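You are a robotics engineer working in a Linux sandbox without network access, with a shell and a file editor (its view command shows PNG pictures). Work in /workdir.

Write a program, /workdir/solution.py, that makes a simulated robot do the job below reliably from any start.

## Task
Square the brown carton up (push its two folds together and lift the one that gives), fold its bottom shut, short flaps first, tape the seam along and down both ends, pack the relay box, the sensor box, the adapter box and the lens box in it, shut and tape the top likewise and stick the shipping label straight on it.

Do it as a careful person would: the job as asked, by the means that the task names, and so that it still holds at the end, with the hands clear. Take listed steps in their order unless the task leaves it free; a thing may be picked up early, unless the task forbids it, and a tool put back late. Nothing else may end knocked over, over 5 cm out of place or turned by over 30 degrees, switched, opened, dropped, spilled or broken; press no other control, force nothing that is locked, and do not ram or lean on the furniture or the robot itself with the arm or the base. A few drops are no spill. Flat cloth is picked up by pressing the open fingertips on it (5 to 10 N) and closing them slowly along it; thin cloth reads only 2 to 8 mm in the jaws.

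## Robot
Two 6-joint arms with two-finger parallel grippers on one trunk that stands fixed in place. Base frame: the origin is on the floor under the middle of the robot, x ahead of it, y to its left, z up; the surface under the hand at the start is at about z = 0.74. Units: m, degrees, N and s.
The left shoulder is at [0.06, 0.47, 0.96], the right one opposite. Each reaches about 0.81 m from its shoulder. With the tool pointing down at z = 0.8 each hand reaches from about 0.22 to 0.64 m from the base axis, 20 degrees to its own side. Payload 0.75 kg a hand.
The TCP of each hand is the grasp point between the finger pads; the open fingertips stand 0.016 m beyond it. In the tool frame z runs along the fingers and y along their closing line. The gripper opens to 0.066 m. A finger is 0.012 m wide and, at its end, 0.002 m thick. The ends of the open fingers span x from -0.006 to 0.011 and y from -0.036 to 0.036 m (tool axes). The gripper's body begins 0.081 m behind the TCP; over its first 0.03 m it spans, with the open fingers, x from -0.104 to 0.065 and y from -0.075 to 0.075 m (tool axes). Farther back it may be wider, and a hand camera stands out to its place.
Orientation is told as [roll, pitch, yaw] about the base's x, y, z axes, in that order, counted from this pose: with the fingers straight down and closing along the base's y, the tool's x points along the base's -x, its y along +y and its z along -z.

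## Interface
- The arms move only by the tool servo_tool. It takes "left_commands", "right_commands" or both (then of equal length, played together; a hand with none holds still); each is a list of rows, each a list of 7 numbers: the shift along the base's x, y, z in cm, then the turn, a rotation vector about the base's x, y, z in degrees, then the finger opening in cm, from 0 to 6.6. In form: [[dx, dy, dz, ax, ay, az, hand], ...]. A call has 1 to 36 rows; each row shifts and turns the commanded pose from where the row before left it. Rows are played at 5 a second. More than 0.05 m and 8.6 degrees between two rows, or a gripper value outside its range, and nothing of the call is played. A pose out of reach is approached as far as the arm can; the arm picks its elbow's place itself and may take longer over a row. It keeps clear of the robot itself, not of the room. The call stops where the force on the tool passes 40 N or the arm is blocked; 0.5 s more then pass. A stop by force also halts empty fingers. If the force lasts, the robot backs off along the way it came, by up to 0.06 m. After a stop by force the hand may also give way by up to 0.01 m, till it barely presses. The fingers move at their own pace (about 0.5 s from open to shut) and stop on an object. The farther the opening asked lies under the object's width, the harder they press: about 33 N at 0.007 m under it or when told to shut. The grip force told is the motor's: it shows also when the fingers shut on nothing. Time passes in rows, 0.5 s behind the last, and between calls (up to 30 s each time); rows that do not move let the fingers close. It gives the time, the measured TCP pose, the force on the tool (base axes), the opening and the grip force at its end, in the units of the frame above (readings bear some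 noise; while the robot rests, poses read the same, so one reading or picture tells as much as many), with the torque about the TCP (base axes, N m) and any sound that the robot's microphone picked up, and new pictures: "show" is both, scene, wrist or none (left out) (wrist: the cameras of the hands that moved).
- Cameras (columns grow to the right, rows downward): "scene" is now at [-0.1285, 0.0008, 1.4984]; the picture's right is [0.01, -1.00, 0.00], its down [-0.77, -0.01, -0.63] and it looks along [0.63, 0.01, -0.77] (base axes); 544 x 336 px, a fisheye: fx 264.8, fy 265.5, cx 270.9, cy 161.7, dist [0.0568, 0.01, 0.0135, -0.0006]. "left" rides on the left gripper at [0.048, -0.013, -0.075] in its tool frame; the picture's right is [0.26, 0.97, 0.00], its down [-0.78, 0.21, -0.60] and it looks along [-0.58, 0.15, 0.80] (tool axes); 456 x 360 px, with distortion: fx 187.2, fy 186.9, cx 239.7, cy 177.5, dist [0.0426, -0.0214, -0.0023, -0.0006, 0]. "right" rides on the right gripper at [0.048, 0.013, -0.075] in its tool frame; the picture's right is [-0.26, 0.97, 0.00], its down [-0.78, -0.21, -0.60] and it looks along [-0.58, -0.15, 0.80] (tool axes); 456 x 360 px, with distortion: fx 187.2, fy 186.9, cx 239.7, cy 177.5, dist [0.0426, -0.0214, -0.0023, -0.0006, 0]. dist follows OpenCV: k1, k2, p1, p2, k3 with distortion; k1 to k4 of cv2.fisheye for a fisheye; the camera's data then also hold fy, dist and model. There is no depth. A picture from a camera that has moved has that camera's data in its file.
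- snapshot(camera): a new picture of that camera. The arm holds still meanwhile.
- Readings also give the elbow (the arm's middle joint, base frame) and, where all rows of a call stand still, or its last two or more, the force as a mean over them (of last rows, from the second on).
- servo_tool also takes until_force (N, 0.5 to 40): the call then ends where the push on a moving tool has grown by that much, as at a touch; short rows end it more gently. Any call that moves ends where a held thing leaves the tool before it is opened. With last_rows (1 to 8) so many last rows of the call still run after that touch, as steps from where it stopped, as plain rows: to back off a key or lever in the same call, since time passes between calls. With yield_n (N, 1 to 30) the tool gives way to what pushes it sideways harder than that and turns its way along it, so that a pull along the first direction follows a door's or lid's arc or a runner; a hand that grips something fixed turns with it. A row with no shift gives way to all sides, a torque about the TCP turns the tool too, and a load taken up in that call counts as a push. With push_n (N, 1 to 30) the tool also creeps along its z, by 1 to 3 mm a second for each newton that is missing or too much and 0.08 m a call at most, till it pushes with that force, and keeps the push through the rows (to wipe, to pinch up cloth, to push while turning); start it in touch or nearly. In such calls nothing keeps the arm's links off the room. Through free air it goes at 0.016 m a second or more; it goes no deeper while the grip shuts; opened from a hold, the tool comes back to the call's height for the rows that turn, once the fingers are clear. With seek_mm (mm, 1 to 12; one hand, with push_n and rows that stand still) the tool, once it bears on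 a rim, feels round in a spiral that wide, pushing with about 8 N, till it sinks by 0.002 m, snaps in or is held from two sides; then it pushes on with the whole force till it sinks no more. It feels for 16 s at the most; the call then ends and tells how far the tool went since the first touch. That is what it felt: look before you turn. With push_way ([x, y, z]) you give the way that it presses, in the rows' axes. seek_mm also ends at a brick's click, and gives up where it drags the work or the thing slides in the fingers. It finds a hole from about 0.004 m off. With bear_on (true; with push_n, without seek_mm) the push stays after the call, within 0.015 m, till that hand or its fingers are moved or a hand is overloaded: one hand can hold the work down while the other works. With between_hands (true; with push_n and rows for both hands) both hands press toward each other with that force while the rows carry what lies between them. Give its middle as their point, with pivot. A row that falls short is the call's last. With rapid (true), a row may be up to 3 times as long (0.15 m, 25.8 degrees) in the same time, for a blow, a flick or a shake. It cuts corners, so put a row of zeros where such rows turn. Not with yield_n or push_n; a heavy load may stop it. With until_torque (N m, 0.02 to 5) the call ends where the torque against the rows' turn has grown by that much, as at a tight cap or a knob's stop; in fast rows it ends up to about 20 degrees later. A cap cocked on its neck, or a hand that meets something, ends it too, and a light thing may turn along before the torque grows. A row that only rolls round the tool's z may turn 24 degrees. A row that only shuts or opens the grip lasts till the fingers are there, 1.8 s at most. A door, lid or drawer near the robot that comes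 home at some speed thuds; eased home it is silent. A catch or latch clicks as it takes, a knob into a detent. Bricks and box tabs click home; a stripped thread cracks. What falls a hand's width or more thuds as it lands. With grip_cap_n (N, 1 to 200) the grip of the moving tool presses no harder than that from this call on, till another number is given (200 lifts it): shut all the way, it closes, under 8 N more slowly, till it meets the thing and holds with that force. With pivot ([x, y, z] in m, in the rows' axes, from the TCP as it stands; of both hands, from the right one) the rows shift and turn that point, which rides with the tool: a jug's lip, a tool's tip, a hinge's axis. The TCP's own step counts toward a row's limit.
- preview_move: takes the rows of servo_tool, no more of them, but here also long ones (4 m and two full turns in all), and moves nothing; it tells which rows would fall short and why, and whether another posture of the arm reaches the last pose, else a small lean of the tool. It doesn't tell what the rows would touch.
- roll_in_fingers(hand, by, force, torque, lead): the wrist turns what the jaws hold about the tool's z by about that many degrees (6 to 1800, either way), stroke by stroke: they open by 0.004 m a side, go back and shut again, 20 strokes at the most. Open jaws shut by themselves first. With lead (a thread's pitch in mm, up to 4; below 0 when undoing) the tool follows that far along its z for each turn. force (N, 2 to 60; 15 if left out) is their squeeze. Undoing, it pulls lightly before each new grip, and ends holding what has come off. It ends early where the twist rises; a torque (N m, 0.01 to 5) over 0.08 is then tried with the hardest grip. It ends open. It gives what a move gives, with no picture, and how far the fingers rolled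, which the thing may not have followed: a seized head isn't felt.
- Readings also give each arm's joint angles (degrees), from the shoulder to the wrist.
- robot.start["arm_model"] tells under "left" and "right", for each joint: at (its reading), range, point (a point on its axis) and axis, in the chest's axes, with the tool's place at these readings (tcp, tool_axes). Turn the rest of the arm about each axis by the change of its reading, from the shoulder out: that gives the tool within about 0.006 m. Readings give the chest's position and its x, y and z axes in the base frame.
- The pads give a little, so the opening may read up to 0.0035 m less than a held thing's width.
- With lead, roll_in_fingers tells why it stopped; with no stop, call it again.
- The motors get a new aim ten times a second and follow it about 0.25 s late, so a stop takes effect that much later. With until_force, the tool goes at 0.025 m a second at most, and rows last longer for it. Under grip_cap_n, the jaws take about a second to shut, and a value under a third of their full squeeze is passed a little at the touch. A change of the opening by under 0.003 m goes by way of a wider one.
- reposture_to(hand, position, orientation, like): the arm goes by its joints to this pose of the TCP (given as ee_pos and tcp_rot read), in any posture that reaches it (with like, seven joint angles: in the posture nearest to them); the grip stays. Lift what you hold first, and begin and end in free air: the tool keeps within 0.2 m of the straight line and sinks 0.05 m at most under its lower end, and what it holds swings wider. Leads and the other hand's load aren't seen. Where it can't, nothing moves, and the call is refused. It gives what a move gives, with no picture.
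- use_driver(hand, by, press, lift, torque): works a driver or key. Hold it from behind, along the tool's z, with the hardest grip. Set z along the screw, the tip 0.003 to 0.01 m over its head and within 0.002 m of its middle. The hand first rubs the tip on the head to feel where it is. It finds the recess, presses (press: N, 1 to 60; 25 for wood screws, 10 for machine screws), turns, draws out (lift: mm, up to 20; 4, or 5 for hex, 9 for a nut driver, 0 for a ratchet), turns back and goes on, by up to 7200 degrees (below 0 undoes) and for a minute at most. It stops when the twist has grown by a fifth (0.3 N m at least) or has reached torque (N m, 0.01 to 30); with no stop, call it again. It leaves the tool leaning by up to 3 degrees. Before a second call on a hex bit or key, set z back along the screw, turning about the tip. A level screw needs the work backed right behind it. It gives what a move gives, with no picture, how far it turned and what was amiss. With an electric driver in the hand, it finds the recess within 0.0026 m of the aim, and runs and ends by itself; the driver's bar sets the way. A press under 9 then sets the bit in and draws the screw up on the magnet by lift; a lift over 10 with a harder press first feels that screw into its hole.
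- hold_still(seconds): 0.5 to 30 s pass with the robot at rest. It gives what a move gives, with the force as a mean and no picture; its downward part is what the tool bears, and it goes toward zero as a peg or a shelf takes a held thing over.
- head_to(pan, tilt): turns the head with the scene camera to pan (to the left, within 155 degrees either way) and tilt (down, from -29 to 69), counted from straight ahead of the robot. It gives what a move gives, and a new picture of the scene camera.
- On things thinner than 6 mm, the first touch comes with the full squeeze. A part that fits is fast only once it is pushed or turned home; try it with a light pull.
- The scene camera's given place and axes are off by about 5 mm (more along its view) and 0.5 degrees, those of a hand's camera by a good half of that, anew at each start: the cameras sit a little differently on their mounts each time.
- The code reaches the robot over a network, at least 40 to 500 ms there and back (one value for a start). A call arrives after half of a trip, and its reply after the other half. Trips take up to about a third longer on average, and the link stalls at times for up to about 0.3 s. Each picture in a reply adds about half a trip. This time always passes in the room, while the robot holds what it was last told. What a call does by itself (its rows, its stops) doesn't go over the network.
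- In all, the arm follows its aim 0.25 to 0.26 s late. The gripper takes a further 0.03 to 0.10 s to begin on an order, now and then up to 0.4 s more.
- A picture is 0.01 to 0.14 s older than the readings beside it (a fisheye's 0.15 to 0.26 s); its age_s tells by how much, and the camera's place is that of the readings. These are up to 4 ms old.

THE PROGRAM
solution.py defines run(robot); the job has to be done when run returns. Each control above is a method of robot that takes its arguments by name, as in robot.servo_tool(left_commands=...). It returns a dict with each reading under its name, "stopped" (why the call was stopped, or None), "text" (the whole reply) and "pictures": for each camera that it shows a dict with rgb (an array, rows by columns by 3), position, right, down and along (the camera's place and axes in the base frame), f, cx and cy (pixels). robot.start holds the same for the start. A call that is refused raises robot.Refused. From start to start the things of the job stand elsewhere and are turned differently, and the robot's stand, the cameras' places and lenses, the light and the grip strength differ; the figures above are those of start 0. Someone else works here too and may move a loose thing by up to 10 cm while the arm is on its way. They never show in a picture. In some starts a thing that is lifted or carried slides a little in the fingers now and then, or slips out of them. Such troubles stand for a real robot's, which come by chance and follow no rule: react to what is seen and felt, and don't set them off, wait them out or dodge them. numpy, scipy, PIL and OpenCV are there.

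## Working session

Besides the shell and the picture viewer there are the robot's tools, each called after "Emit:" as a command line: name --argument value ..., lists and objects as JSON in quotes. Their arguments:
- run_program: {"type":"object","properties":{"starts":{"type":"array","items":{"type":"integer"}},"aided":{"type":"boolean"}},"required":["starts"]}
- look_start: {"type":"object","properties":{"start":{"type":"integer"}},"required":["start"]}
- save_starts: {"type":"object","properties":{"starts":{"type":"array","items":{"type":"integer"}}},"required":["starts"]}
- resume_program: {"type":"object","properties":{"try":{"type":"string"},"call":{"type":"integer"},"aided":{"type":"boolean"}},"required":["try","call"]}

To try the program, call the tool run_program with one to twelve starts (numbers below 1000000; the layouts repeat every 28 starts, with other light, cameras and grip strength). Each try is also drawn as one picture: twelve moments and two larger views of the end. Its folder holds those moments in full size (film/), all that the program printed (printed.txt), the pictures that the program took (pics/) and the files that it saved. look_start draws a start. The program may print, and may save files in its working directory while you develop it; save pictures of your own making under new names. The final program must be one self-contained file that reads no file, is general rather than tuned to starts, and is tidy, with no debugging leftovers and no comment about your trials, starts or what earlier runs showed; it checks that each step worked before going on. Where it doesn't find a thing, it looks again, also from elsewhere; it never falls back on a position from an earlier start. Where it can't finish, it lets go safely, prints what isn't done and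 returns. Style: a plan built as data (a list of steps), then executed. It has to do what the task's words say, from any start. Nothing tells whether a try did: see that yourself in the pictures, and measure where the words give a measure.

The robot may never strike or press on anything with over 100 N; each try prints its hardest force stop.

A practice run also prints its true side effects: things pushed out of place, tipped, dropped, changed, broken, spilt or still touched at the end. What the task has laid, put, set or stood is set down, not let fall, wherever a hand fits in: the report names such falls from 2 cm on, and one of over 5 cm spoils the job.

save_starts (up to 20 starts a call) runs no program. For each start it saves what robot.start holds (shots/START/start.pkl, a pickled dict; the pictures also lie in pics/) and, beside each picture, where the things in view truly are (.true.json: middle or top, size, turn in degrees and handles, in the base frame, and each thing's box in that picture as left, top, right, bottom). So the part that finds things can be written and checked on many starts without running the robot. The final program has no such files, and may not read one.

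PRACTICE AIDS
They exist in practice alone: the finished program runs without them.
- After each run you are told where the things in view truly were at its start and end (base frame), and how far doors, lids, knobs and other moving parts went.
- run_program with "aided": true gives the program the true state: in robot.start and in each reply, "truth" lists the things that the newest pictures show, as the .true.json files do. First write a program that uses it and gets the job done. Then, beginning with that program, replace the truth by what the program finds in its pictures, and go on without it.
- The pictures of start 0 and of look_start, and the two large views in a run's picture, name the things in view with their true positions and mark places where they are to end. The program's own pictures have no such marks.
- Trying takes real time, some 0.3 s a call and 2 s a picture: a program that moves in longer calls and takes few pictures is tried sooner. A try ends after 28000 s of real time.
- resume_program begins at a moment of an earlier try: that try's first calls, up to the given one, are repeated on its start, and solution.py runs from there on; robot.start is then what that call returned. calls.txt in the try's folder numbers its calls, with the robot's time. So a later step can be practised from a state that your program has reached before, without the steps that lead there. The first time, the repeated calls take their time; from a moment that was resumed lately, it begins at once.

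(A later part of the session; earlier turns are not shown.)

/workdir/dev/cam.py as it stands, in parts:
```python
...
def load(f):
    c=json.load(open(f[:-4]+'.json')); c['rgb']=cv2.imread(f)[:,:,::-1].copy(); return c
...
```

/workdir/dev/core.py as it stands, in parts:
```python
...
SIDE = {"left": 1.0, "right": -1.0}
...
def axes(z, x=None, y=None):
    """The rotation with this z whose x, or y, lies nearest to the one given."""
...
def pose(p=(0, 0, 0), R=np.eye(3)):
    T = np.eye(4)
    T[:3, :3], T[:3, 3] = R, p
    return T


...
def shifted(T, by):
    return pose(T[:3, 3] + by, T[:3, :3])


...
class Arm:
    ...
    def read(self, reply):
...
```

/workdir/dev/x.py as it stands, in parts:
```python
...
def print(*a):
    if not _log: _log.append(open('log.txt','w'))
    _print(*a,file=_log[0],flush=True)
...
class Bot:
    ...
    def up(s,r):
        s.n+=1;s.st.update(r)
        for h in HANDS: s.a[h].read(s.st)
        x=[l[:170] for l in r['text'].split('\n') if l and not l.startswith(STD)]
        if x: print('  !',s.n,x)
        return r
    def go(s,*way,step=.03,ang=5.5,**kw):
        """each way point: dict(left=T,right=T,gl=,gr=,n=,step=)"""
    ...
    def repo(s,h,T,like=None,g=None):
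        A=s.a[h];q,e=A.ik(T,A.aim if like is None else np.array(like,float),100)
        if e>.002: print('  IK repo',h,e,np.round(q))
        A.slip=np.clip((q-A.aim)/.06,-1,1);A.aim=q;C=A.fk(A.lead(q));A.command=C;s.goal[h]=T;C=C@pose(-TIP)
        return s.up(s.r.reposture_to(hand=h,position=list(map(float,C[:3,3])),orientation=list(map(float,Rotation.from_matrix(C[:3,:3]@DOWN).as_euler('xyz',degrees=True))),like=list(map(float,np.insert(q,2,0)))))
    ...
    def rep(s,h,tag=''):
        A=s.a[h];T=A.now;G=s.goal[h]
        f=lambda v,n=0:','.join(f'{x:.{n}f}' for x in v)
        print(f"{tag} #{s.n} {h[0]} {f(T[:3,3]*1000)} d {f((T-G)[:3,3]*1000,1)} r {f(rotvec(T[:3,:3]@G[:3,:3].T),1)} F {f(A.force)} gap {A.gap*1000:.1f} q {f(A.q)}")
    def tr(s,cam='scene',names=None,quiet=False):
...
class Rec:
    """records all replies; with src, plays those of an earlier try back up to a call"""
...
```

```bash
cd /workdir; cat dev/x.py; echo ------; cat dev/e3.py; echo -----; cat dev/vis.py; echo ----; cat dev/off.py; cat dev/b.sh; cat dev/mont.py
```

```text
import json,pickle
np.set_printoptions(precision=4,suppress=True,linewidth=200)
_print=print
_log=[]
def print(*a):
    if not _log: _log.append(open('log.txt','w'))
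    _print(*a,file=_log[0],flush=True)
STD=('taken','clock','left_','right_','chest','head pan','left joints','right joints','truth')
class Bot:
    def __init__(s,robot):
        s.r=robot;s.st=dict(robot.start);s.n=0
        if 'arm_model' not in s.st: s.st['arm_model']=MODEL
        s.a={h:Arm(h,s.st) for h in HANDS};s.L=s.a['left'];s.R=s.a['right']
        for h,A in s.a.items():
            A.offset=np.array(OFFS[h]);A.read(s.st);A.aim=A.q.copy()
        s.goal={h:s.a[h].now.copy() for h in HANDS}
    def up(s,r):
        s.n+=1;s.st.update(r)
        for h in HANDS: s.a[h].read(s.st)
        x=[l[:170] for l in r['text'].split('\n') if l and not l.startswith(STD)]
        if x: print('  !',s.n,x)
        return r
    def go(s,*way,step=.03,ang=5.5,**kw):
        """each way point: dict(left=T,right=T,gl=,gr=,n=,step=)"""
        rows={h:[] for h in HANDS};used=set()
        for w in way:
            n=w.get('n',1)
            for h in HANDS:
                if h in w or 'g'+h[0] in w: used.add(h)
                if h in w:
                    d,a=apart(s.goal[h],w[h]);n=max(n,int(np.ceil(max(d/w.get('step',step),a/ang))))
            for h in HANDS:
                A=s.a[h];g=w.get('g'+h[0],A.grip)
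                for k in range(1,n+1):
                    if h in w:
                        q,e=A.ik(between(s.goal[h],w[h],k/n),A.aim)
                        if e>.002 or np.abs(q-A.aim).max()>25: print('  IK',h,k,n,round(e,4),np.round(q))
                        rows[h].append(A.row(q,g))
                    else: A.grip=g;rows[h].append([0.]*6+[min(6.6,g*100)])
                if h in w: s.goal[h]=w[h]
        for i in range(0,len(rows['left']),36):
            r=s.up(s.r.servo_tool(**{h+'_commands':rows[h][i:i+36] for h in used},**kw))
            if r['stopped']:
                for h in used:
                    A=s.a[h];A.command=A.reading.copy();A.aim=A.q.copy();A.slip*=0;s.goal[h]=A.now.copy()
                break
        return r
    def repo(s,h,T,like=None,g=None):
        A=s.a[h];q,e=A.ik(T,A.aim if like is None else np.array(like,float),100)
        if e>.002: print('  IK repo',h,e,np.round(q))
        A.slip=np.clip((q-A.aim)/.06,-1,1);A.aim=q;C=A.fk(A.lead(q));A.command=C;s.goal[h]=T;C=C@pose(-TIP)
        return s.up(s.r.reposture_to(hand=h,position=list(map(float,C[:3,3])),orientation=list(map(float,Rotation.from_matrix(C[:3,:3]@DOWN).as_euler('xyz',degrees=True))),like=list(map(float,np.insert(q,2,0)))))
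    def snap(s,c):
        return s.up(s.r.snapshot(camera=c))['pictures'][c]
    def rep(s,h,tag=''):
        A=s.a[h];T=A.now;G=s.goal[h]
        f=lambda v,n=0:','.join(f'{x:.{n}f}' for x in v)
        print(f"{tag} #{s.n} {h[0]} {f(T[:3,3]*1000)} d {f((T-G)[:3,3]*1000,1)} r {f(rotvec(T[:3,:3]@G[:3,:3].T),1)} F {f(A.force)} gap {A.gap*1000:.1f} q {f(A.q)}")
    def tr(s,cam='scene',names=None,quiet=False):
        s.snap(cam); T={t['name'].replace('brown carton','c').strip():t for t in s.st.get('truth',[])}
        out=[]
        for n,t in sorted(T.items()):
            if names is None and (not n.startswith('c') or n=='c inside'): continue
            if names is not None and not any(k==n or (len(k)>1 and k in n) for k in names): continue
            if 'now' in t: out.append(f"{''.join(w[0] for w in n.split()[1:3])}{'F' if 'flap' in n else ''}:{t['now']:.0f}")
            else: out.append(f"{n}:{t.get('centre',t.get('top'))} y{t['yaw']:.0f} t{t.get('tilt')}")
        if not quiet: print(f'   T#{s.n}',' '.join(out))
        return T
    def state(s): return dict(n=s.n,goal=s.goal,arm={h:{k:getattr(A,k) for k in('slip','aim','command','grip')} for h,A in s.a.items()},model=s.st['arm_model'])
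CAMP={'left':np.array([.048,-.013,-.075])-TIP,'right':np.array([.048,.013,-.075])-TIP}
def campose(h,eye,look,up,roll=0):
    R=axes(np.array(look,float)-eye,x=-np.array(up,float))@rot(Z,roll)
    return pose(np.array(eye)-R@CAMP[h],R)
def dn(p,roll=0,pitch=0,yaw=0): return pose(p,rot(Z,yaw)@rot(Y,pitch)@rot(X,roll)@DOWN)
OFFS={'left':[.05,0.1,-.24,.1,.4,.1],'right':[.16,0,.26,-1.73,.18,-2.04]}
class Rec:
    """records all replies; with src, plays those of an earlier try back up to a call"""
    def __init__(s,robot,src=None,upto=0):
        s._r=robot;s.Refused=robot.Refused;s._old=[];s._f=open('rec.pkl','wb');s.start=robot.start
        if src:
            f=open(f'/workdir/runs/{src}/rec.pkl','rb');s.start=pickle.load(f);s._old=[pickle.load(f) for _ in range(upto)]
        pickle.dump(dict(s.start),s._f)
    def __getattr__(s,name):
        def call(**kw):
            if s._old:
                n,k,r=s._old.pop(0)
                if n!=name or str(k)[:60]!=str(kw)[:60]: print('REPLAY DIFFERS',n,name)
                if not s._old: print('------- live from here')
            else: r=dict(getattr(s._r,name)(**kw))
            pickle.dump((name,kw,r),s._f);s._f.flush();return r
        return call
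------
def side(h,a,u,v):
    """closing line along the fold, straight side to the carton, leaning out by a; origin at the -x edge of the tips"""
    s=SIDE[h];out=v*s
    R=axes(-Z*np.cos(np.radians(a))-out*np.sin(np.radians(a)),x=out)
    return lambda p:pose(p+R@np.array([.0085,0,0]),R)
def run(robot):
    b=Bot(robot)
    b.up(robot.head_to(pan=0,tilt=50))
    b.repo('left',side('left',17,X,Y)(np.array([.4,.16,.88])));b.repo('right',side('right',17,X,Y)(np.array([.38,-.24,.88])))
    for aL,aR,hL,hR in [(17,20,.004,.0087),(17,20,.004,.005),(6,6,.002,.003),(10,10,.003,.003),(2,2,.002,.002),(20,20,.006,.011)]:
        T=b.tr(names=[]); c=np.array(T['c inside']['top']); a=np.radians(T['c inside']['yaw']+90)
        u=np.array([np.cos(a),np.sin(a),0]);v=np.array([-u[1],u[0],0]);c=c+u*.035;c[2]=.74
        L=c+v*.105+Z*hL;Q=c-v*.255+Z*hR;fl=side('left',aL,u,v);fr=side('right',aR,u,v)
        print('=====',aL,aR,hL,hR,c,np.degrees(a))
        b.go(dict(left=fl(L+v*.01+Z*.06),right=fr(Q-v*.008+Z*.06),gl=.035,gr=.035),dict(left=fl(L+v*.01),right=fr(Q-v*.008),step=.015),dict(left=fl(L+v*.004),right=fr(Q-v*.004),n=2))
        b.rep('left');b.rep('right')
        r=b.go(dict(left=fl(L-v*.012),right=fr(Q+v*.012),step=.004))
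        b.rep('left');b.rep('right');b.tr(names=['c left wall'])
        if not r['stopped']:
            b.go(dict(right=fr(Q+v*.018+Z*.012),step=.004))
            b.rep('right');T=b.tr(names=['c left wall'])
            if T['c left wall']['now']>4: break
            b.go(dict(right=fr(Q+v*.014),step=.01))
        b.go(dict(left=fl(L+v*.01),right=fr(Q-v*.008),step=.01),dict(left=fl(L+v*.01+Z*.06),right=fr(Q-v*.008+Z*.06)))
-----


# ---------------------------------------------------------------- pictures

class View:
    """A picture with its camera. T is the camera's pose: right, down, along, place."""

    def __init__(self, picture):
        self.rgb = np.asarray(picture["rgb"], np.float32)
        self.fisheye = picture["model"] == "fisheye"
        self.dist = np.array(picture["dist"], float)
        self.K = np.array([[picture["f"], 0, picture["cx"]], [0, picture["fy"], picture["cy"]], [0, 0, 1]])
        self.T = pose(picture["position"], axes(picture["along"], x=np.array(picture["right"])))
        self.height, self.width = self.rgb.shape[:2]

    def project(self, points, T=None):
        x, y, z = np.moveaxis(at(inv(self.T if T is None else T), points), -1, 0)
        d = self.dist
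        if self.fisheye:
            r = np.hypot(x, y) + 1e-12
            t = np.arctan2(r, z)
            k = t * (1 + d[0] * t ** 2 + d[1] * t ** 4 + d[2] * t ** 6 + d[3] * t ** 8) / r
            u, v = x * k, y * k
        else:
            x, y = x / np.maximum(z, 1e-4), y / np.maximum(z, 1e-4)
            r2 = np.minimum(x * x + y * y, 3.0)
            k = 1 + d[0] * r2 + d[1] * r2 ** 2 + d[4] * r2 ** 3
            u = x * k + 2 * d[2] * np.clip(x * y, -2, 2) + d[3] * (r2 + 2 * np.minimum(x * x, 3))
            v = y * k + 2 * d[3] * np.clip(x * y, -2, 2) + d[2] * (r2 + 2 * np.minimum(y * y, 3))
        return np.stack([u * self.K[0, 0] + self.K[0, 2], v * self.K[1, 1] + self.K[1, 2]], -1)

    def rays(self, pixels):
        undo = cv2.fisheye.undistortPoints if self.fisheye else cv2.undistortPoints
        flat = undo(np.asarray(pixels, float).reshape(-1, 1, 2), self.K, self.dist).reshape(-1, 2)
        return np.c_[flat, np.ones(len(flat))] @ self.T[:3, :3].T

    def on_level(self, pixels, z):
        rays = self.rays(pixels)
        return self.T[:3, 3] + rays * ((z - self.T[2, 3]) / rays[:, 2])[:, None]

    def inside(self, pixels, margin=2):
        u, v = pixels[..., 0], pixels[..., 1]
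        return (u > margin) & (u < self.width - 1 - margin) & (v > margin) & (v < self.height - 1 - margin)


def sample(image, pixels):
    pixels = np.clip(pixels, -1e4, 1e4).astype(np.float32)
    return cv2.remap(image, pixels[..., 0], pixels[..., 1], cv2.INTER_LINEAR, borderMode=cv2.BORDER_REPLICATE)
----
import json,pickle,glob,sys
exec(open('/workdir/dev/core.py').read());exec(open('/workdir/dev/vis.py').read())
from scipy.optimize import least_squares
sys.path.insert(0,'/workdir/dev')
from mont import mont
np.set_printoptions(precision=4,suppress=True,linewidth=200)
def loadv(f):
    c=json.load(open(f[:-4]+'.json')); c['rgb']=cv2.imread(f)[:,:,::-1].copy(); return View(c)
def canvas(v,s=2): return cv2.resize(v.rgb[:,:,::-1].astype(np.uint8),None,fx=s,fy=s,interpolation=cv2.INTER_CUBIC)
def dots(im,uv,col,s=2,r=1):
    for p in np.reshape(uv,(-1,2)):
        if np.abs(p).max()<5000: cv2.circle(im,(int((p[0]+.5)*s*8-4),int((p[1]+.5)*s*8-4)),int(r*8),col,-1,cv2.LINE_AA,3)
cd /workdir; cat dev/core.py dev/x.py "$@" > solution.py; python3 -m py_compile solution.py
import sys,cv2,numpy as np
def mont(files,out,cols=2,scale=1.0,crop=None,label=True):
    ims=[]
    for f in files:
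        im=cv2.imread(f) if isinstance(f,str) else f
        if crop: im=im[crop[1]:crop[3],crop[0]:crop[2]]
        im=cv2.resize(im,None,fx=scale,fy=scale,interpolation=cv2.INTER_CUBIC if scale>1 else cv2.INTER_AREA)
        if label and isinstance(f,str): cv2.putText(im,'/'.join(f.split('/')[-3:])[-34:],(3,12),0,0.4,(0,255,255),1)
        ims.append(im)
    h=max(i.shape[0] for i in ims);w=max(i.shape[1] for i in ims)
    rows=(len(ims)+cols-1)//cols
    M=np.zeros((rows*h,cols*w,3),np.uint8)
    for k,i in enumerate(ims): M[k//cols*h:k//cols*h+i.shape[0],k%cols*w:k%cols*w+i.shape[1]]=i
    cv2.imwrite(out,M)
if __name__=='__main__':
    out=sys.argv[1];cols=int(sys.argv[2]);scale=float(sys.argv[3]);crop=None;a=sys.argv[4:]
    if ',' in a[0]: crop=list(map(int,a[0].split(',')));a=a[1:]
    mont(a,out,cols,scale,crop)
```

View /workdir/start0/pics/000_scene.png

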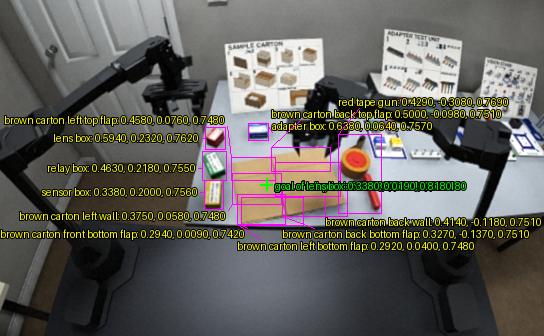

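```bash
cd /workdir; ls shots/22 shots/22/pics; python3 -c "
import json
for t in json.load(open('shots/22/pics/000_scene.true.json'))['things'] if isinstance(json.load(open('shots/22/pics/000_scene.true.json')),dict) else json.load(open('shots/22/pics/000_scene.true.json')):
    t=dict(t); t.pop('box',None); print(t)
"; ls runs; ls runs/009_start22; cat runs/009_start22/log.txt | tail -30
```

```text
shots/22:
pics
start.pkl

shots/22/pics:
000_left.json
000_left.png
000_left.true.json
000_right.json
000_right.png
000_right.true.json
000_scene.json
000_scene.png
000_scene.true.json
{'name': 'brown carton', 'centre': [0.41, 0.03, 0.742], 'size': [0.21, 0.101, 0.004], 'yaw': -90.0, 'tilt': 0, 'foot_top_z': [0.74, 0.743]}
{'name': 'relay box', 'centre': [0.47, 0.22, 0.755], 'size': [0.1, 0.056, 0.03], 'yaw': 3.0, 'tilt': 0, 'foot_top_z': [0.74, 0.77]}
{'name': 'brown carton inside', 'top': [0.365, 0.03, 0.818], 'size': [0.198, 0.138], 'yaw': -90.0}
{'name': 'sensor box', 'centre': [0.335, 0.22, 0.756], 'size': [0.095, 0.05, 0.032], 'yaw': -2.0, 'tilt': 0, 'foot_top_z': [0.74, 0.772]}
{'name': 'adapter box', 'centre': [0.605, 0.08, 0.757], 'size': [0.075, 0.054, 0.034], 'yaw': -86.0, 'tilt': 0, 'foot_top_z': [0.74, 0.774]}
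{'name': 'lens box', 'centre': [0.595, 0.21, 0.762], 'size': [0.06, 0.048, 0.045], 'yaw': -5.0, 'tilt': 0, 'foot_top_z': [0.74, 0.785]}
{'name': 'shipping label', 'centre': [0.635, -0.115, 0.815], 'size': [0.076, 0.114, 0.0], 'yaw': -90.0, 'tilt': 0, 'foot_top_z': [0.814, 0.816]}
{'name': 'brown carton back bottom flap', 'centre': [0.321, -0.12, 0.751], 'handles': [[0.291, -0.154, 0.751]], 'moves': 'turns', 'axis': [0.0, -1.0, 0.0], 'pivot': [0.359, -0.12, 0.751], 'now': 0.0, 'shut_open': [90.0, 0.0]}
{'name': 'brown carton back wall', 'centre': [0.41, -0.12, 0.751], 'moves': 'turns', 'axis': [-1.0, 0.0, 0.0], 'pivot': [0.41, -0.225, 0.749], 'now': 178.0, 'shut_open': [90.0, 0.0]}
{'name': 'brown carton front bottom flap', 'centre': [0.321, 0.03, 0.742], 'handles': [[0.291, 0.064, 0.742]], 'moves': 'turns', 'axis': [0.0, 1.0, 0.0], 'pivot': [0.359, 0.03, 0.742], 'now': 0.0, 'shut_open': [90.0, 0.0]}
{'name': 'brown carton left bottom flap', 'centre': [0.325, 0.06, 0.748], 'handles': [[0.295, 0.036, 0.749]], 'moves': 'turns', 'axis': [0.0, -1.0, 0.03], 'pivot': [0.363, 0.06, 0.748], 'now': 0.0, 'shut_open': [90.0, 0.0]}
{'name': 'brown carton back top flap', 'centre': [0.499, -0.12, 0.751], 'handles': [[0.529, -0.12, 0.751]], 'moves': 'turns', 'axis': [0.0, 1.0, 0.0], 'pivot': [0.461, -0.12, 0.751], 'now': 0.0, 'shut_open': [90.0, 0.0]}
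{'name': 'brown carton left wall', 'centre': [0.41, 0.06, 0.748], 'moves': 'turns', 'axis': [-1.0, 0.0, 0.0], 'pivot': [0.41, -0.015, 0.749], 'now': 2.0, 'shut_open': [90.0, 0.0]}
{'name': 'brown carton front top flap', 'centre': [0.499, 0.03, 0.742], 'handles': [[0.529, 0.03, 0.742]], 'moves': 'turns', 'axis': [0.0, -1.0, 0.0], 'pivot': [0.461, 0.03, 0.742], 'now': 0.0, 'shut_open': [90.0, 0.0]}
{'name': 'brown carton left top flap', 'centre': [0.495, 0.06, 0.748], 'handles': [[0.525, 0.06, 0.748]], 'moves': 'turns', 'axis': [0.0, 1.0, -0.03], 'pivot': [0.457, 0.06, 0.748], 'now': 0.0, 'shut_open': [90.0, 0.0]}
{'name': 'red tape gun', 'centre': [0.459, -0.313, 0.769], 'size': [0.307, 0.125, 0.058], 'yaw': 5.0, 'tilt': 0, 'foot_top_z': [0.74, 0.798], 'handles': [[0.367, -0.338, 0.769]]}
003_start18
004_start18
005_start18
006_start18
007_start18
007_start3
008_start18
008_start22
009_start22
calls.txt
film
film.png
log.txt
pics
printed.txt
solution.py
   T#23 lw:2
 #24 r 399,-228,746 d 2.6,-19.4,-7.9 r -1.9,1.0,-0.2 F -2,-17,-8 gap 34.9 q 34,32,106,6,41,-59
   T#25 lw:2
   T#28 
===== 10 10 0.003 0.003 [0.403  0.0398 0.74  ] -2.0
 #29 l 411,161,745 d 3.7,3.8,3.5 r 0.3,0.1,0.5 F -10,14,12 gap 34.6 q 38,37,96,12,42,-62
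 #29 r 392,-229,742 d -1.2,-1.2,0.3 r -0.2,0.2,0.1 F -10,-7,4 gap 34.9 q 32,30,111,15,34,-68
 #30 l 416,155,745 d 9.3,13.5,3.2 r 0.9,-0.1,0.3 F -11,23,12 gap 35.2 q 39,38,94,11,43,-61
 #30 r 394,-223,741 d 0.3,-11.2,-0.6 r -1.0,0.5,0.2 F -15,-21,11 gap 35.2 q 33,31,109,13,36,-66
   T#31 lw:2
 #32 r 396,-223,746 d 1.8,-17.4,-7.8 r -1.8,1.0,0.3 F -3,-19,-9 gap 35.2 q 33,31,108,12,38,-65
   T#33 lw:2
   T#36 
===== 2 2 0.002 0.002 [0.408  0.0438 0.74  ] -2.0
 #37 l 415,165,744 d 3.1,3.7,2.1 r 0.1,0.2,0.4 F -10,13,8 gap 34.6 q 40,40,91,2,49,-53
 #37 r 398,-225,744 d -0.4,-1.4,1.9 r -0.1,0.3,-0.1 F -9,-8,3 gap 34.9 q 35,33,105,2,42,-54
 #38 l 417,161,744 d 5.7,15.5,2.0 r 1.3,0.6,0.4 F -16,25,13 gap 34.6 q 41,41,88,1,51,-52
 #38 r 402,-220,742 d 2.7,-12.3,0.6 r -1.1,0.5,0.1 F -13,-20,9 gap 35.2 q 36,34,102,1,44,-53
   T#39 lw:2
 #40 r 402,-220,747 d 2.7,-18.4,-6.4 r -1.9,0.8,-0.1 F -1,-14,-9 gap 35.2 q 36,34,102,1,45,-52
   T#41 lw:2
   T#44 
===== 20 20 0.006 0.011 [0.41   0.0482 0.74  ] -3.0000000000000004
 #45 l 418,168,746 d 2.4,2.9,3.0 r -0.0,-0.1,0.1 F -11,11,8 gap 34.6 q 33,36,101,30,37,-83
 #45 r 396,-219,749 d -0.5,-0.1,1.3 r -0.4,0.1,0.3 F -9,-6,5 gap 34.9 q 29,29,114,34,31,-87
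 #46 l 422,162,746 d 7.0,12.9,2.9 r 0.3,-0.2,0.2 F -15,22,14 gap 35.8 q 33,37,99,29,37,-82
 #46 r 398,-213,746 d 1.6,-10.6,-1.7 r -1.0,0.3,-0.1 F -11,-17,6 gap 34.9 q 29,30,112,32,31,-84
   T#47 lw:2
 #48 r 399,-213,753 d 1.7,-16.6,-7.1 r -1.4,0.8,-0.1 F -3,-18,-8 gap 34.9 q 29,30,112,30,33,-82
   T#49 lw:4
```

```bash
cd /workdir; cat > dev/e6.py <<'E'
def side(h,a,u,v):
    s=SIDE[h];out=v*s
    R=axes(-Z*np.cos(np.radians(a))-out*np.sin(np.radians(a)),x=out)
    return lambda p:pose(p+R@np.array([.0085,0,0]),R)
def run(robot):
    robot=Rec(robot)
    b=Bot(robot)
    b.up(robot.head_to(pan=0,tilt=50))
    b.repo('left',side('left',17,X,Y)(np.array([.4,.16,.88])));b.repo('right',side('right',17,X,Y)(np.array([.38,-.24,.88])))
    for aL,aR,hL,hR in [(20,20,.002,.0087),(20,20,.002,.0105),(20,20,.0035,.0087),(20,20,.002,.007),(20,20,.0035,.0105)]:
        T=b.tr(names=[]); c=np.array(T['c inside']['top']); a=np.radians(T['c inside']['yaw']+90)
        u=np.array([np.cos(a),np.sin(a),0]);v=np.array([-u[1],u[0],0]);c=c+u*.045;c[2]=.74
        L=c+v*.105+Z*hL;Q=c-v*.255+Z*hR;fl=side('left',aL,u,v);fr=side('right',aR,u,v)
        print('=====',aL,aR,hL,hR,c,np.degrees(a))
        b.go(dict(left=fl(L+v*.01+Z*.06),right=fr(Q-v*.008+Z*.06),gl=.035,gr=.035),dict(left=fl(L+v*.01),right=fr(Q-v*.008),step=.015),dict(left=fl(L+v*.004),right=fr(Q-v*.004),n=2))
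        b.rep('left');b.rep('right')
        r=b.go(dict(left=fl(L-v*.014),right=fr(Q+v*.014),step=.004))
        b.rep('left');b.rep('right');b.tr(names=['c left wall'])
        if not r['stopped']:
            b.go(dict(right=fr(Q+v*.018+Z*.012),step=.004))
            b.rep('right');T=b.tr(names=['c left wall'])
            b.go(dict(right=fr(Q+v*.02+Z*.025),step=.004))
            b.rep('right');T=b.tr(names=['c left wall'])
            if T['c left wall']['now']>4: break
            b.go(dict(right=fr(Q+v*.014),step=.01))
        b.go(dict(left=fl(L+v*.01),right=fr(Q-v*.008),step=.01),dict(left=fl(L+v*.01+Z*.06),right=fr(Q-v*.008+Z*.06)))
    else: return
    B=c-v*.105+Z*.0035
    for th,pre in[(18,.012),(28,.008),(40,.006)]:
        t=np.radians(th)
        b.go(dict(left=fl(L-v*pre),right=fr(B+(.15-pre)*(-v*np.cos(t)+Z*np.sin(t))),step=.006))
        b.rep('left');b.rep('right');b.tr(names=['c left wall','c inside'])
    for th in [30,20,10]:
        t=np.radians(th)
        b.go(dict(left=fl(L+v*.004),right=fr(B+(.157)*(-v*np.cos(t)+Z*np.sin(t))),step=.006))
        b.rep('right');b.tr(names=['c left wall','c inside'])
    b.up(robot.hold_still(seconds=10));b.tr(names=['c left wall','c inside'])
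E
sh dev/b.sh dev/e6.py
```

```text
(no output)
```

Emit:
run_program --starts '[22]' --aided true

```text
start 22: the program ran to its end; ended at 33 s after 25 calls; force stops 0; side effects: none; picture: runs/010_start22/film.png
truly, at the start (base frame, m): brown carton middle [0.41, 0.03, 0.742], turned -90.0 degrees; relay box middle [0.47, 0.22, 0.755], turned 3.0 degrees; brown carton inside top [0.365, 0.03, 0.818], turned -90.0 degrees; sensor box middle [0.335, 0.22, 0.756], turned -2.0 degrees; adapter box middle [0.605, 0.08, 0.757], turned -86.0 degrees; lens box middle [0.595, 0.21, 0.762], turned -5.0 degrees; shipping label middle [0.635, -0.115, 0.815], turned -90.0 degrees; brown carton back bottom flap middle [0.321, -0.12, 0.751], turned to 0.0 degrees (shut 90.0, open 0.0); brown carton back wall middle [0.41, -0.12, 0.751], turned to 178.0 degrees (shut 90.0, open 0.0); brown carton front bottom flap middle [0.321, 0.03, 0.742], turned to 0.0 degrees (shut 90.0, open 0.0); brown carton left bottom flap middle [0.325, 0.06, 0.748], turned to 0.0 degrees (shut 90.0, open 0.0); brown carton back top flap middle [0.499, -0.12, 0.751], turned to 0.0 degrees (shut 90.0, open 0.0); brown carton left wall middle [0.41, 0.06, 0.748], turned to 2.0 degrees (shut 90.0, open 0.0); brown carton front top flap middle [0.499, 0.03, 0.742], turned to 0.0 degrees (shut 90.0, open 0.0); brown carton left top flap middle [0.495, 0.06, 0.748], turned to 0.0 degrees (shut 90.0, open 0.0); red tape gun middle [0.459, -0.313, 0.769], turned 5.0 degrees
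truly, at the end (base frame, m): brown carton middle [0.405, 0.034, 0.742], turned -90.0 degrees; relay box middle [0.47, 0.22, 0.755], turned 3.0 degrees; brown carton inside top [0.361, 0.035, 0.818], turned -90.0 degrees; sensor box middle [0.335, 0.22, 0.756], turned -2.0 degrees; adapter box middle [0.605, 0.08, 0.757], turned -86.0 degrees; lens box middle [0.595, 0.21, 0.762], turned -5.0 degrees; shipping label middle [0.635, -0.115, 0.815], turned -90.0 degrees; brown carton left wall middle [0.406, 0.066, 0.757], turned to 8.7 degrees (shut 90.0, open 0.0); brown carton right wall middle [0.405, -0.145, 0.753], turned to 8.7 degrees (shut 90.0, open 0.0); red tape gun middle [0.463, -0.314, 0.769], turned 3.0 degrees; brown carton left top flap middle [0.49, 0.065, 0.757], turned to 0.0 degrees (shut 90.0, open 0.0); brown carton back wall middle [0.405, -0.114, 0.768], turned to 171.3 degrees (shut 90.0, open 0.0); brown carton left bottom flap middle [0.321, 0.066, 0.757], turned to 0.0 degrees (shut 90.0, open 0.0); brown carton right top flap middle [0.49, -0.145, 0.753], turned to -0.0 degrees (shut 90.0, open 0.0); brown carton right bottom flap middle [0.32, -0.145, 0.753], turned to -0.0 degrees (shut 90.0, open 0.0); brown carton front top flap middle [0.494, 0.034, 0.742], turned to 0.1 degrees (shut 90.0, open 0.0)
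truly, parts that move: brown carton back bottom flap turns from 90 (shut) to 0 (open) degrees: 0 at the start, 0 to 0 on the way, 0 at the end; brown carton back wall turns from 90 (shut) to 0 (open) degrees: 178 at the start, 141.8 to 178 on the way, 171.3 at the end; brown carton front bottom flap turns from 90 (shut) to 0 (open) degrees: 0 at the start, 0 to 0.1 on the way, 0.1 at the end; brown carton left bottom flap turns from 90 (shut) to 0 (open) degrees: 0 at the start, 0 to 0 on the way, 0 at the end; brown carton back top flap turns from 90 (shut) to 0 (open) degrees: 0 at the start, 0 to 0 on the way, 0 at the end; brown carton left wall turns from 90 (shut) to 0 (open) degrees: 2 at the start, 2 to 38.2 on the way, 8.7 at the end; brown carton front top flap turns from 90 (shut) to 0 (open) degrees: 0 at the start, 0 to 0.1 on the way, 0.1 at the end; brown carton left top flap turns from 90 (shut) to 0 (open) degrees: 0 at the start, 0 to 0 on the way, 0 at the end
```

```bash
cd /workdir; cat $(ls -d runs/* | tail -1)/log.txt
```

```text
   T#4 
===== 20 20 0.002 0.0087 [0.41 0.03 0.74] 0.0
 #5 l 414,150,742 d 3.6,2.7,3.4 r 0.1,-0.2,-0.2 F -10,12,11 gap 35.5 q 35,37,100,29,35,-78
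 #5 r 411,-234,748 d 0.9,2.6,1.7 r 0.3,-0.4,0.6 F -10,-4,8 gap 34.6 q 25,30,112,34,33,-94
 #6 l 421,141,743 d 11.0,12.1,3.7 r 0.6,-0.5,0.3 F -11,23,14 gap 35.2 q 36,38,97,27,36,-75
 #6 r 414,-231,744 d 3.7,-12.2,-1.7 r -0.8,-0.2,-0.1 F -14,-20,10 gap 34.6 q 26,31,111,32,33,-91
   T#7 lw:2
 #8 r 413,-231,750 d 3.0,-15.9,-7.6 r -1.2,0.3,-0.2 F 1,-15,-10 gap 34.9 q 26,31,110,31,35,-89
   T#9 lw:3
 #10 r 414,-230,763 d 3.7,-16.7,-7.3 r -1.3,0.2,-0.2 F -2,-16,-8 gap 34.9 q 26,29,110,29,37,-86
   T#11 lw:9
 #12 l 421,141,743 d 10.5,9.9,3.9 r 0.2,-0.6,0.3 F 13,1,-1 gap 34.2 q 36,38,98,28,35,-75
 #12 r 414,-228,778 d 3.5,-13.7,-5.0 r -1.0,0.2,-0.1 F -2,-13,-7 gap 34.9 q 26,27,110,28,38,-85
   T#13 c inside:[0.368, 0.033, 0.821] y-90 tNone lw:12
 #14 l 420,142,743 d 9.8,7.0,3.9 r 0.2,-0.9,0.7 F 11,-1,-3 gap 34.6 q 36,37,98,28,35,-75
 #14 r 414,-217,805 d 3.7,-8.9,-2.1 r -0.9,-0.2,-0.1 F -1,-8,-8 gap 34.9 q 28,24,108,26,42,-81
   T#15 c inside:[0.367, 0.032, 0.819] y-90 tNone lw:25
 #16 l 418,142,743 d 8.4,5.5,3.8 r 0.1,-0.8,0.5 F 10,-2,-3 gap 34.6 q 36,37,99,28,35,-76
 #16 r 414,-200,834 d 4.4,-6.5,0.4 r -0.4,-0.2,-0.0 F -2,-8,-6 gap 34.9 q 30,22,105,24,46,-76
   T#17 c inside:[0.366, 0.032, 0.819] y-90 tNone lw:38
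 #18 r 410,-218,819 d -0.5,0.7,0.2 r -0.0,-0.1,0.4 F 12,6,-4 gap 34.9 q 27,21,109,26,43,-81
   T#19 c inside:[0.361, 0.035, 0.818] y-90 tNone lw:9
 #20 r 409,-230,794 d -1.4,0.3,-0.3 r 0.0,0.1,0.1 F 4,2,5 gap 34.9 q 26,24,111,29,40,-86
   T#21 c inside:[0.361, 0.035, 0.818] y-90 tNone lw:9
 #22 r 408,-237,767 d -2.2,1.1,-1.1 r 0.1,0.1,0.2 F 3,2,6 gap 34.9 q 25,27,112,32,36,-91
   T#23 c inside:[0.361, 0.035, 0.818] y-90 tNone lw:9
   T#25 c inside:[0.361, 0.035, 0.818] y-90 tNone lw:9
```

```bash
cd /workdir
cat > dev/e7.py <<'E'
def side(h,a,u,v):
    s=SIDE[h];out=v*s
    R=axes(-Z*np.cos(np.radians(a))-out*np.sin(np.radians(a)),x=out)
    return lambda p:pose(p+R@np.array([.0085,0,0]),R)
def frame(b):
    T=b.tr(names=[]); c=np.array(T['c inside']['top']); a=np.radians(T['c inside']['yaw']+90)
    u=np.array([np.cos(a),np.sin(a),0]);v=np.array([-u[1],u[0],0]);c=c+u*.045;c[2]=.74
    return c,u,v
def square(b,robot):
    b.up(robot.head_to(pan=0,tilt=50))
    b.repo('left',side('left',17,X,Y)(np.array([.4,.16,.88])));b.repo('right',side('right',17,X,Y)(np.array([.38,-.24,.88])))
    aL,aR,hL,hR=20,20,.002,.0087
    c,u,v=frame(b)
    L=c+v*.105+Z*hL;Q=c-v*.255+Z*hR;fl=side('left',aL,u,v);fr=side('right',aR,u,v)
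    b.go(dict(left=fl(L+v*.01+Z*.06),right=fr(Q-v*.008+Z*.06),gl=.035,gr=.035),dict(left=fl(L+v*.01),right=fr(Q-v*.008),step=.015),dict(left=fl(L+v*.004),right=fr(Q-v*.004),n=2))
    r=b.go(dict(left=fl(L-v*.014),right=fr(Q+v*.014),step=.004),dict(right=fr(Q+v*.018+Z*.012),step=.004),dict(right=fr(Q+v*.02+Z*.025),step=.004))
    b.rep('right');b.tr(names=['c left wall'])
    def arc(th,slide,pre,rad,aL,aR):
        t=np.radians(th);B=c-v*(.105+slide)+Z*.0035
        return dict(left=side('left',aL,u,v)(L-v*(pre+slide)+Z*.001),right=side('right',aR,u,v)(B+rad*(-v*np.cos(t)+Z*np.sin(t))),step=.008)
    b.go(arc(18,0,.01,.14,20,20),arc(28,0,.006,.144,20,20),arc(40,.02,.004,.147,25,20),arc(50,.04,.004,.148,30,18))
    b.rep('left');b.rep('right');b.tr(names=['c left wall','c inside'])
    b.go(arc(60,.06,.004,.149,35,15),arc(70,.08,.004,.149,40,12),arc(80,.08,.004,.148,45,10))
    b.rep('left');b.rep('right');b.tr(names=['c left wall','c inside'])
    b.go(arc(83,.08,.004,.14,45,10))
    b.rep('right')
    b.go(dict(left=shifted(b.goal['left'],v*.06+Z*.06)),dict(left=shifted(b.goal['left'],v*.12+Z*.2)))
    b.rep('right');b.tr(names=['c left wall','c inside'])
    for ths in[(90,100),(110,120),(110,100,90,85)]:
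        b.go(*[dict(right=arc(t,.08,0,.142 if len(ths)==2 else .153,0,10)['right'],step=.008) for t in ths])
        b.rep('right');b.tr(names=['c left wall','c inside'])
    b.go(dict(right=shifted(b.goal['right'],-v*.05+Z*.05)))
    b.tr()
def run(robot):
    robot=Rec(robot)
    b=Bot(robot)
    square(b,robot)
E
sh dev/b.sh dev/e7.py
```

```text
(no output)
```

Emit:
run_program --starts '[22]' --aided true

```text
start 22: the program ran to its end; ended at 30 s after 22 calls; force stops 0; side effects: none; picture: runs/011_start22/film.png
truly, at the start (base frame, m): brown carton middle [0.41, 0.03, 0.742], turned -90.0 degrees; relay box middle [0.47, 0.22, 0.755], turned 3.0 degrees; brown carton inside top [0.365, 0.03, 0.818], turned -90.0 degrees; sensor box middle [0.335, 0.22, 0.756], turned -2.0 degrees; adapter box middle [0.605, 0.08, 0.757], turned -86.0 degrees; lens box middle [0.595, 0.21, 0.762], turned -5.0 degrees; shipping label middle [0.635, -0.115, 0.815], turned -90.0 degrees; brown carton back bottom flap middle [0.321, -0.12, 0.751], turned to 0.0 degrees (shut 90.0, open 0.0); brown carton back wall middle [0.41, -0.12, 0.751], turned to 178.0 degrees (shut 90.0, open 0.0); brown carton front bottom flap middle [0.321, 0.03, 0.742], turned to 0.0 degrees (shut 90.0, open 0.0); brown carton left bottom flap middle [0.325, 0.06, 0.748], turned to 0.0 degrees (shut 90.0, open 0.0); brown carton back top flap middle [0.499, -0.12, 0.751], turned to 0.0 degrees (shut 90.0, open 0.0); brown carton left wall middle [0.41, 0.06, 0.748], turned to 2.0 degrees (shut 90.0, open 0.0); brown carton front top flap middle [0.499, 0.03, 0.742], turned to 0.0 degrees (shut 90.0, open 0.0); brown carton left top flap middle [0.495, 0.06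, 0.748], turned to 0.0 degrees (shut 90.0, open 0.0); red tape gun middle [0.459, -0.313, 0.769], turned 5.0 degrees
truly, at the end (base frame, m): brown carton middle [0.407, -0.047, 0.742], turned -91.0 degrees; relay box middle [0.47, 0.22, 0.755], turned 3.0 degrees; sensor box middle [0.335, 0.22, 0.756], turned -2.0 degrees; adapter box middle [0.605, 0.08, 0.757], turned -86.0 degrees; lens box middle [0.595, 0.21, 0.762], turned -5.0 degrees; shipping label middle [0.635, -0.115, 0.815], turned -90.0 degrees; brown carton back wall middle [0.406, -0.119, 0.877], turned to 118.7 degrees (shut 90.0, open 0.0); brown carton right wall middle [0.405, -0.189, 0.809], turned to 61.3 degrees (shut 90.0, open 0.0); brown carton back top flap middle [0.495, -0.12, 0.877], turned to 0.0 degrees (shut 90.0, open 0.0); brown carton back bottom flap middle [0.317, -0.118, 0.877], turned to 0.0 degrees (shut 90.0, open 0.0); brown carton right top flap middle [0.49, -0.19, 0.808], turned to 0.0 degrees (shut 90.0, open 0.0); brown carton right bottom flap middle [0.32, -0.188, 0.808], turned to -0.0 degrees (shut 90.0, open 0.0); brown carton left wall middle [0.408, 0.024, 0.81], turned to 61.3 degrees (shut 90.0, open 0.0); red tape gun middle [0.462, -0.314, 0.769], turned 3.0 degrees; brown carton left top flap middle [0.493, 0.023, 0.81], turned to 0.0 degrees (shut 90.0, open 0.0); brown carton left bottom flap middle [0.323, 0.025, 0.81], turned to 0.0 degrees (shut 90.0, open 0.0)
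truly, parts that move: brown carton back bottom flap turns from 90 (shut) to 0 (open) degrees: 0 at the start, 0 to 0 on the way, 0 at the end; brown carton back wall turns from 90 (shut) to 0 (open) degrees: 178 at the start, 56.9 to 178 on the way, 118.7 at the end; brown carton front bottom flap turns from 90 (shut) to 0 (open) degrees: 0 at the start, 0 to 0.1 on the way, 0.1 at the end; brown carton left bottom flap turns from 90 (shut) to 0 (open) degrees: 0 at the start, 0 to 0 on the way, 0 at the end; brown carton back top flap turns from 90 (shut) to 0 (open) degrees: 0 at the start, 0 to 0 on the way, 0 at the end; brown carton left wall turns from 90 (shut) to 0 (open) degrees: 2 at the start, 2 to 123.1 on the way, 61.3 at the end; brown carton front top flap turns from 90 (shut) to 0 (open) degrees: 0 at the start, 0 to 0.1 on the way, 0.1 at the end; brown carton left top flap turns from 90 (shut) to 0 (open) degrees: 0 at the start, 0 to 0 on the way, 0 at the end
```

```bash
cd /workdir; R=$(ls -d runs/* | tail -1); cat $R/log.txt; ls $R $R/pics | head -40 | tr '\n' ' '; python3 dev/mont.py view/a.png 3 1.3 130,60,430,290 $(ls $R/pics/*scene.png | tail -9)
```

```text
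   T#4 
 #6 r 414,-230,764 d 4.0,-16.5,-7.0 r -1.2,0.1,-0.2 F -3,-16,-8 gap 34.9 q 26,29,110,29,36,-87
   T#7 lw:9
 #8 l 420,105,744 d 10.2,6.2,5.2 r -0.1,-0.9,0.3 F -7,16,15 gap 35.2 q 36,40,97,47,32,-92
 #8 r 412,-222,853 d 2.0,-3.9,-1.2 r -0.5,-0.1,-0.1 F -1,-4,-8 gap 34.9 q 28,18,106,20,49,-75
   T#9 c inside:[0.367, -0.005, 0.821] y-91 tNone lw:47
 #10 l 421,61,745 d 10.9,3.8,8.4 r -0.6,-0.6,0.8 F 3,6,14 gap 34.9 q 36,44,97,80,35,-121
 #10 r 412,-192,889 d 2.4,-2.9,1.4 r 0.1,-0.3,-0.2 F -11,-10,0 gap 34.9 q 35,19,95,9,60,-59
   T#11 c inside:[0.367, -0.05, 0.822] y-91 tNone lw:81
 #12 r 414,-180,891 d 3.6,0.5,10.1 r 0.5,-0.8,-0.2 F -9,-9,14 gap 35.5 q 36,20,94,9,60,-58
 #13 r 414,-178,892 d 3.7,2.4,10.5 r 0.5,-1.0,-0.2 F -6,-7,12 gap 35.5 q 36,20,94,9,60,-58
   T#14 c inside:[0.368, -0.048, 0.818] y-91 tNone lw:84
 #15 r 414,-135,891 d 4.1,3.9,9.2 r 1.2,-0.9,-0.1 F -10,-9,6 gap 34.9 q 40,24,86,9,62,-54
   T#16 c inside:[0.368, -0.048, 0.818] y-91 tNone lw:101
 #17 r 411,-88,872 d 1.2,4.3,6.6 r 0.9,-0.7,-0.1 F -10,-9,2 gap 34.9 q 45,31,78,8,62,-49
   T#18 c inside:[0.364, -0.055, 0.819] y-90 tNone lw:123
 #19 r 410,-177,892 d -0.1,-0.4,-2.7 r -0.0,0.4,0.0 F 14,10,-1 gap 34.9 q 36,20,93,9,62,-58
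   T#20 c inside:[0.362, -0.046, 0.818] y-91 tNone lw:84
   T#22 c:[0.407, -0.047, 0.742] y-91 t0 bbF:0 btF:0 bw:119 ftF:0 lbF:0 ltF:0 lw:61 rbF:-0
runs/011_start22: calls.txt film film.png log.txt pics printed.txt rec.pkl solution.py  runs/011_start22/pics: 000_left.json 000_left.png 000_right.json 000_right.png 000_scene.json 000_scene.png 001_scene.json 001_scene.png 004_scene.json 004_scene.png 008_scene.json 008_scene.png 010_scene.json 010_scene.png 012_scene.json 012_scene.png 015_scene.json 015_scene.png 017_scene.json 017_scene.png 019_scene.json 019_scene.png 021_scene.json 021_scene.png 023_scene.json 023_scene.png 
```

View /workdir/view/a.png

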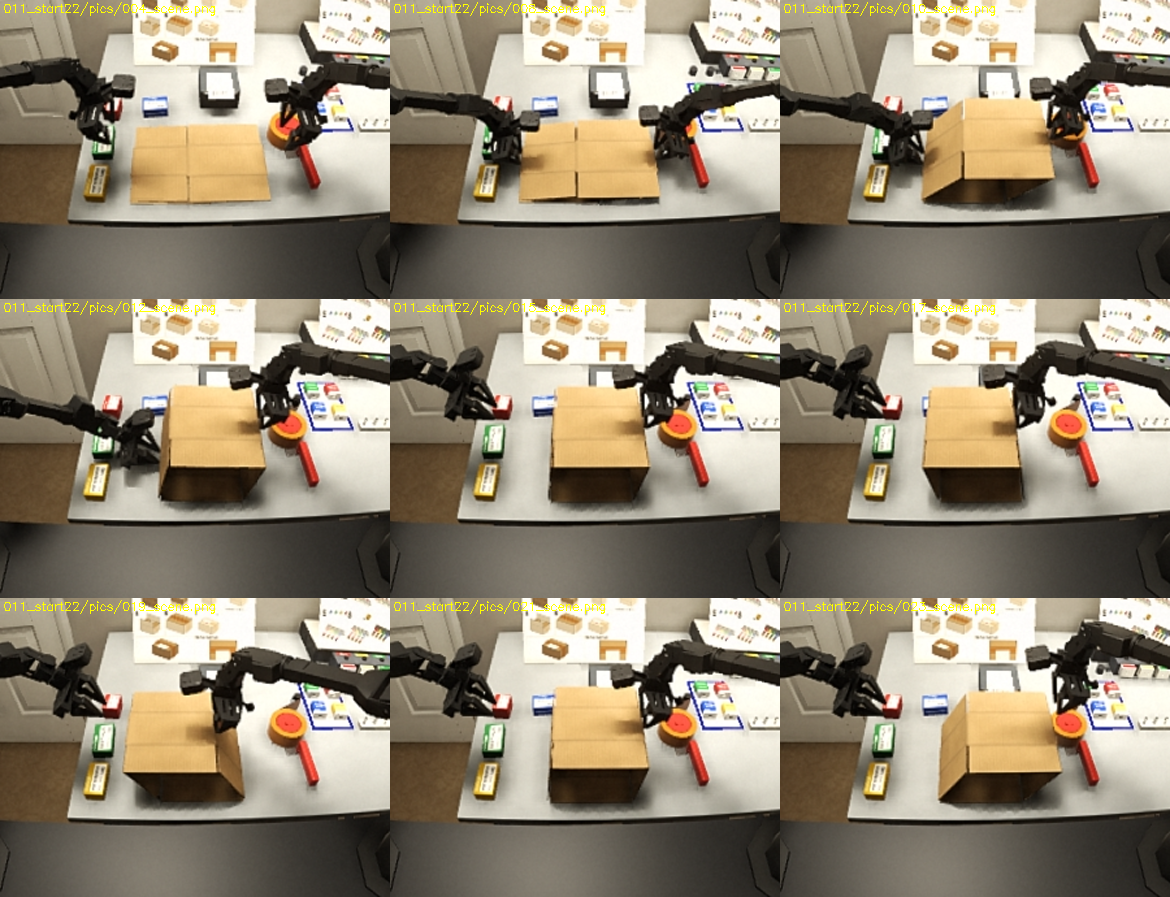

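```bash
cd /workdir; sed -n 14,20p runs/011_start22/calls.txt | cut -c1-150; python3 - <<'E'
s=open('dev/e7.py').read()
i=s.index("    for ths in[(90,100)");j=s.index("def run")
s=s[:i]+'''    def drag(*ths,rad=.142):
        b.go(*[dict(right=arc(t,.08,0,rad,0,10)['right'],step=.008) for t in ths])
        b.rep('right');b.tr(names=['c left wall','c inside'])
    drag(90,100);drag(110,120)
    b.up(robot.hold_still(seconds=25))
    drag(110,100,90,80,70,rad=.17)
    b.up(robot.hold_still(seconds=10));b.tr(names=['c left wall'])
'''+"""def run(robot):
    robot=Rec(robot,'011_start22',17)
    b=Bot(robot)
    square(b,robot)
"""
open('dev/e8.py','w').write(s)
E
sh dev/b.sh dev/e8.py
```

```text
14 20.9 s snapshot
15 22.9 s servo_tool
16 22.9 s snapshot
17 25.2 s servo_tool
18 25.2 s snapshot
19 28.6 s servo_tool
20 28.7 s snapshot
```

Emit:
resume_program --try "011_start22" --call 17 --aided true

```text
start 22: the program ran to its end; ended at 66 s after 6 calls; force stops 0; side effects: none; picture: runs/012_start22/film.png
truly, at the start (base frame, m): brown carton middle [0.41, 0.03, 0.742], turned -90.0 degrees; relay box middle [0.47, 0.22, 0.755], turned 3.0 degrees; brown carton inside top [0.365, 0.03, 0.818], turned -90.0 degrees; sensor box middle [0.335, 0.22, 0.756], turned -2.0 degrees; adapter box middle [0.605, 0.08, 0.757], turned -86.0 degrees; lens box middle [0.595, 0.21, 0.762], turned -5.0 degrees; shipping label middle [0.635, -0.115, 0.815], turned -90.0 degrees; brown carton back bottom flap middle [0.321, -0.12, 0.751], turned to 0.0 degrees (shut 90.0, open 0.0); brown carton back wall middle [0.41, -0.12, 0.751], turned to 178.0 degrees (shut 90.0, open 0.0); brown carton front bottom flap middle [0.321, 0.03, 0.742], turned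 to 0.0 degrees (shut 90.0, open 0.0); brown carton left bottom flap middle [0.325, 0.06, 0.748], turned to 0.0 degrees (shut 90.0, open 0.0); brown carton back top flap middle [0.499, -0.12, 0.751], turned to 0.0 degrees (shut 90.0, open 0.0); brown carton left wall middle [0.41, 0.06, 0.748], turned to 2.0 degrees (shut 90.0, open 0.0); brown carton front top flap middle [0.499, 0.03, 0.742], turned to 0.0 degrees (shut 90.0, open 0.0); brown carton left top flap middle [0.495, 0.06, 0.748], turned to 0.0 degrees (shut 90.0, open 0.0); red tape gun middle [0.459, -0.313, 0.769], turned 5.0 degrees
truly, at the end (base frame, m): brown carton middle [0.407, -0.038, 0.742], turned -91.0 degrees; relay box middle [0.47, 0.22, 0.755], turned 3.0 degrees; sensor box middle [0.335, 0.22, 0.756], turned -2.0 degrees; adapter box middle [0.605, 0.08, 0.757], turned -86.0 degrees; lens box middle [0.595, 0.21, 0.762], turned -5.0 degrees; shipping label middle [0.635, -0.115, 0.815], turned -90.0 degrees; brown carton right wall middle [0.406, -0.161, 0.817], turned to 77.4 degrees (shut 90.0, open 0.0); brown carton right top flap middle [0.491, -0.162, 0.816], turned to 0.0 degrees (shut 90.0, open 0.0); brown carton right bottom flap middle [0.321, -0.16, 0.816], turned to 0.0 degrees (shut 90.0, open 0.0); brown carton back wall middle [0.407, -0.071, 0.892], turned to 102.6 degrees (shut 90.0, open 0.0); brown carton back top flap middle [0.496, -0.072, 0.892], turned to 0.0 degrees (shut 90.0, open 0.0); brown carton back bottom flap middle [0.318, -0.07, 0.892], turned to 0.0 degrees (shut 90.0, open 0.0); red tape gun middle [0.462, -0.314, 0.769], turned 3.0 degrees; brown carton left wall middle [0.408, 0.052, 0.817], turned to 77.4 degrees (shut 90.0, open 0.0); brown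 carton left top flap middle [0.493, 0.051, 0.817], turned to -0.0 degrees (shut 90.0, open 0.0); brown carton left bottom flap middle [0.324, 0.053, 0.817], turned to -0.0 degrees (shut 90.0, open 0.0)
truly, parts that move: brown carton back bottom flap turns from 90 (shut) to 0 (open) degrees: 0 at the start, 0 to 0 on the way, 0 at the end; brown carton back wall turns from 90 (shut) to 0 (open) degrees: 178 at the start, 55.8 to 178 on the way, 102.6 at the end; brown carton front bottom flap turns from 90 (shut) to 0 (open) degrees: 0 at the start, 0 to 0.1 on the way, 0.1 at the end; brown carton left bottom flap turns from 90 (shut) to 0 (open) degrees: 0 at the start, 0 to 0 on the way, -0 at the end; brown carton back top flap turns from 90 (shut) to 0 (open) degrees: 0 at the start, 0 to 0 on the way, 0 at the end; brown carton left wall turns from 90 (shut) to 0 (open) degrees: 2 at the start, 2 to 124.2 on the way, 77.4 at the end; brown carton front top flap turns from 90 (shut) to 0 (open) degrees: 0 at the start, 0 to 0.1 on the way, 0.1 at the end; brown carton left top flap turns from 90 (shut) to 0 (open) degrees: 0 at the start, 0 to 0 on the way, -0 at the end
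```

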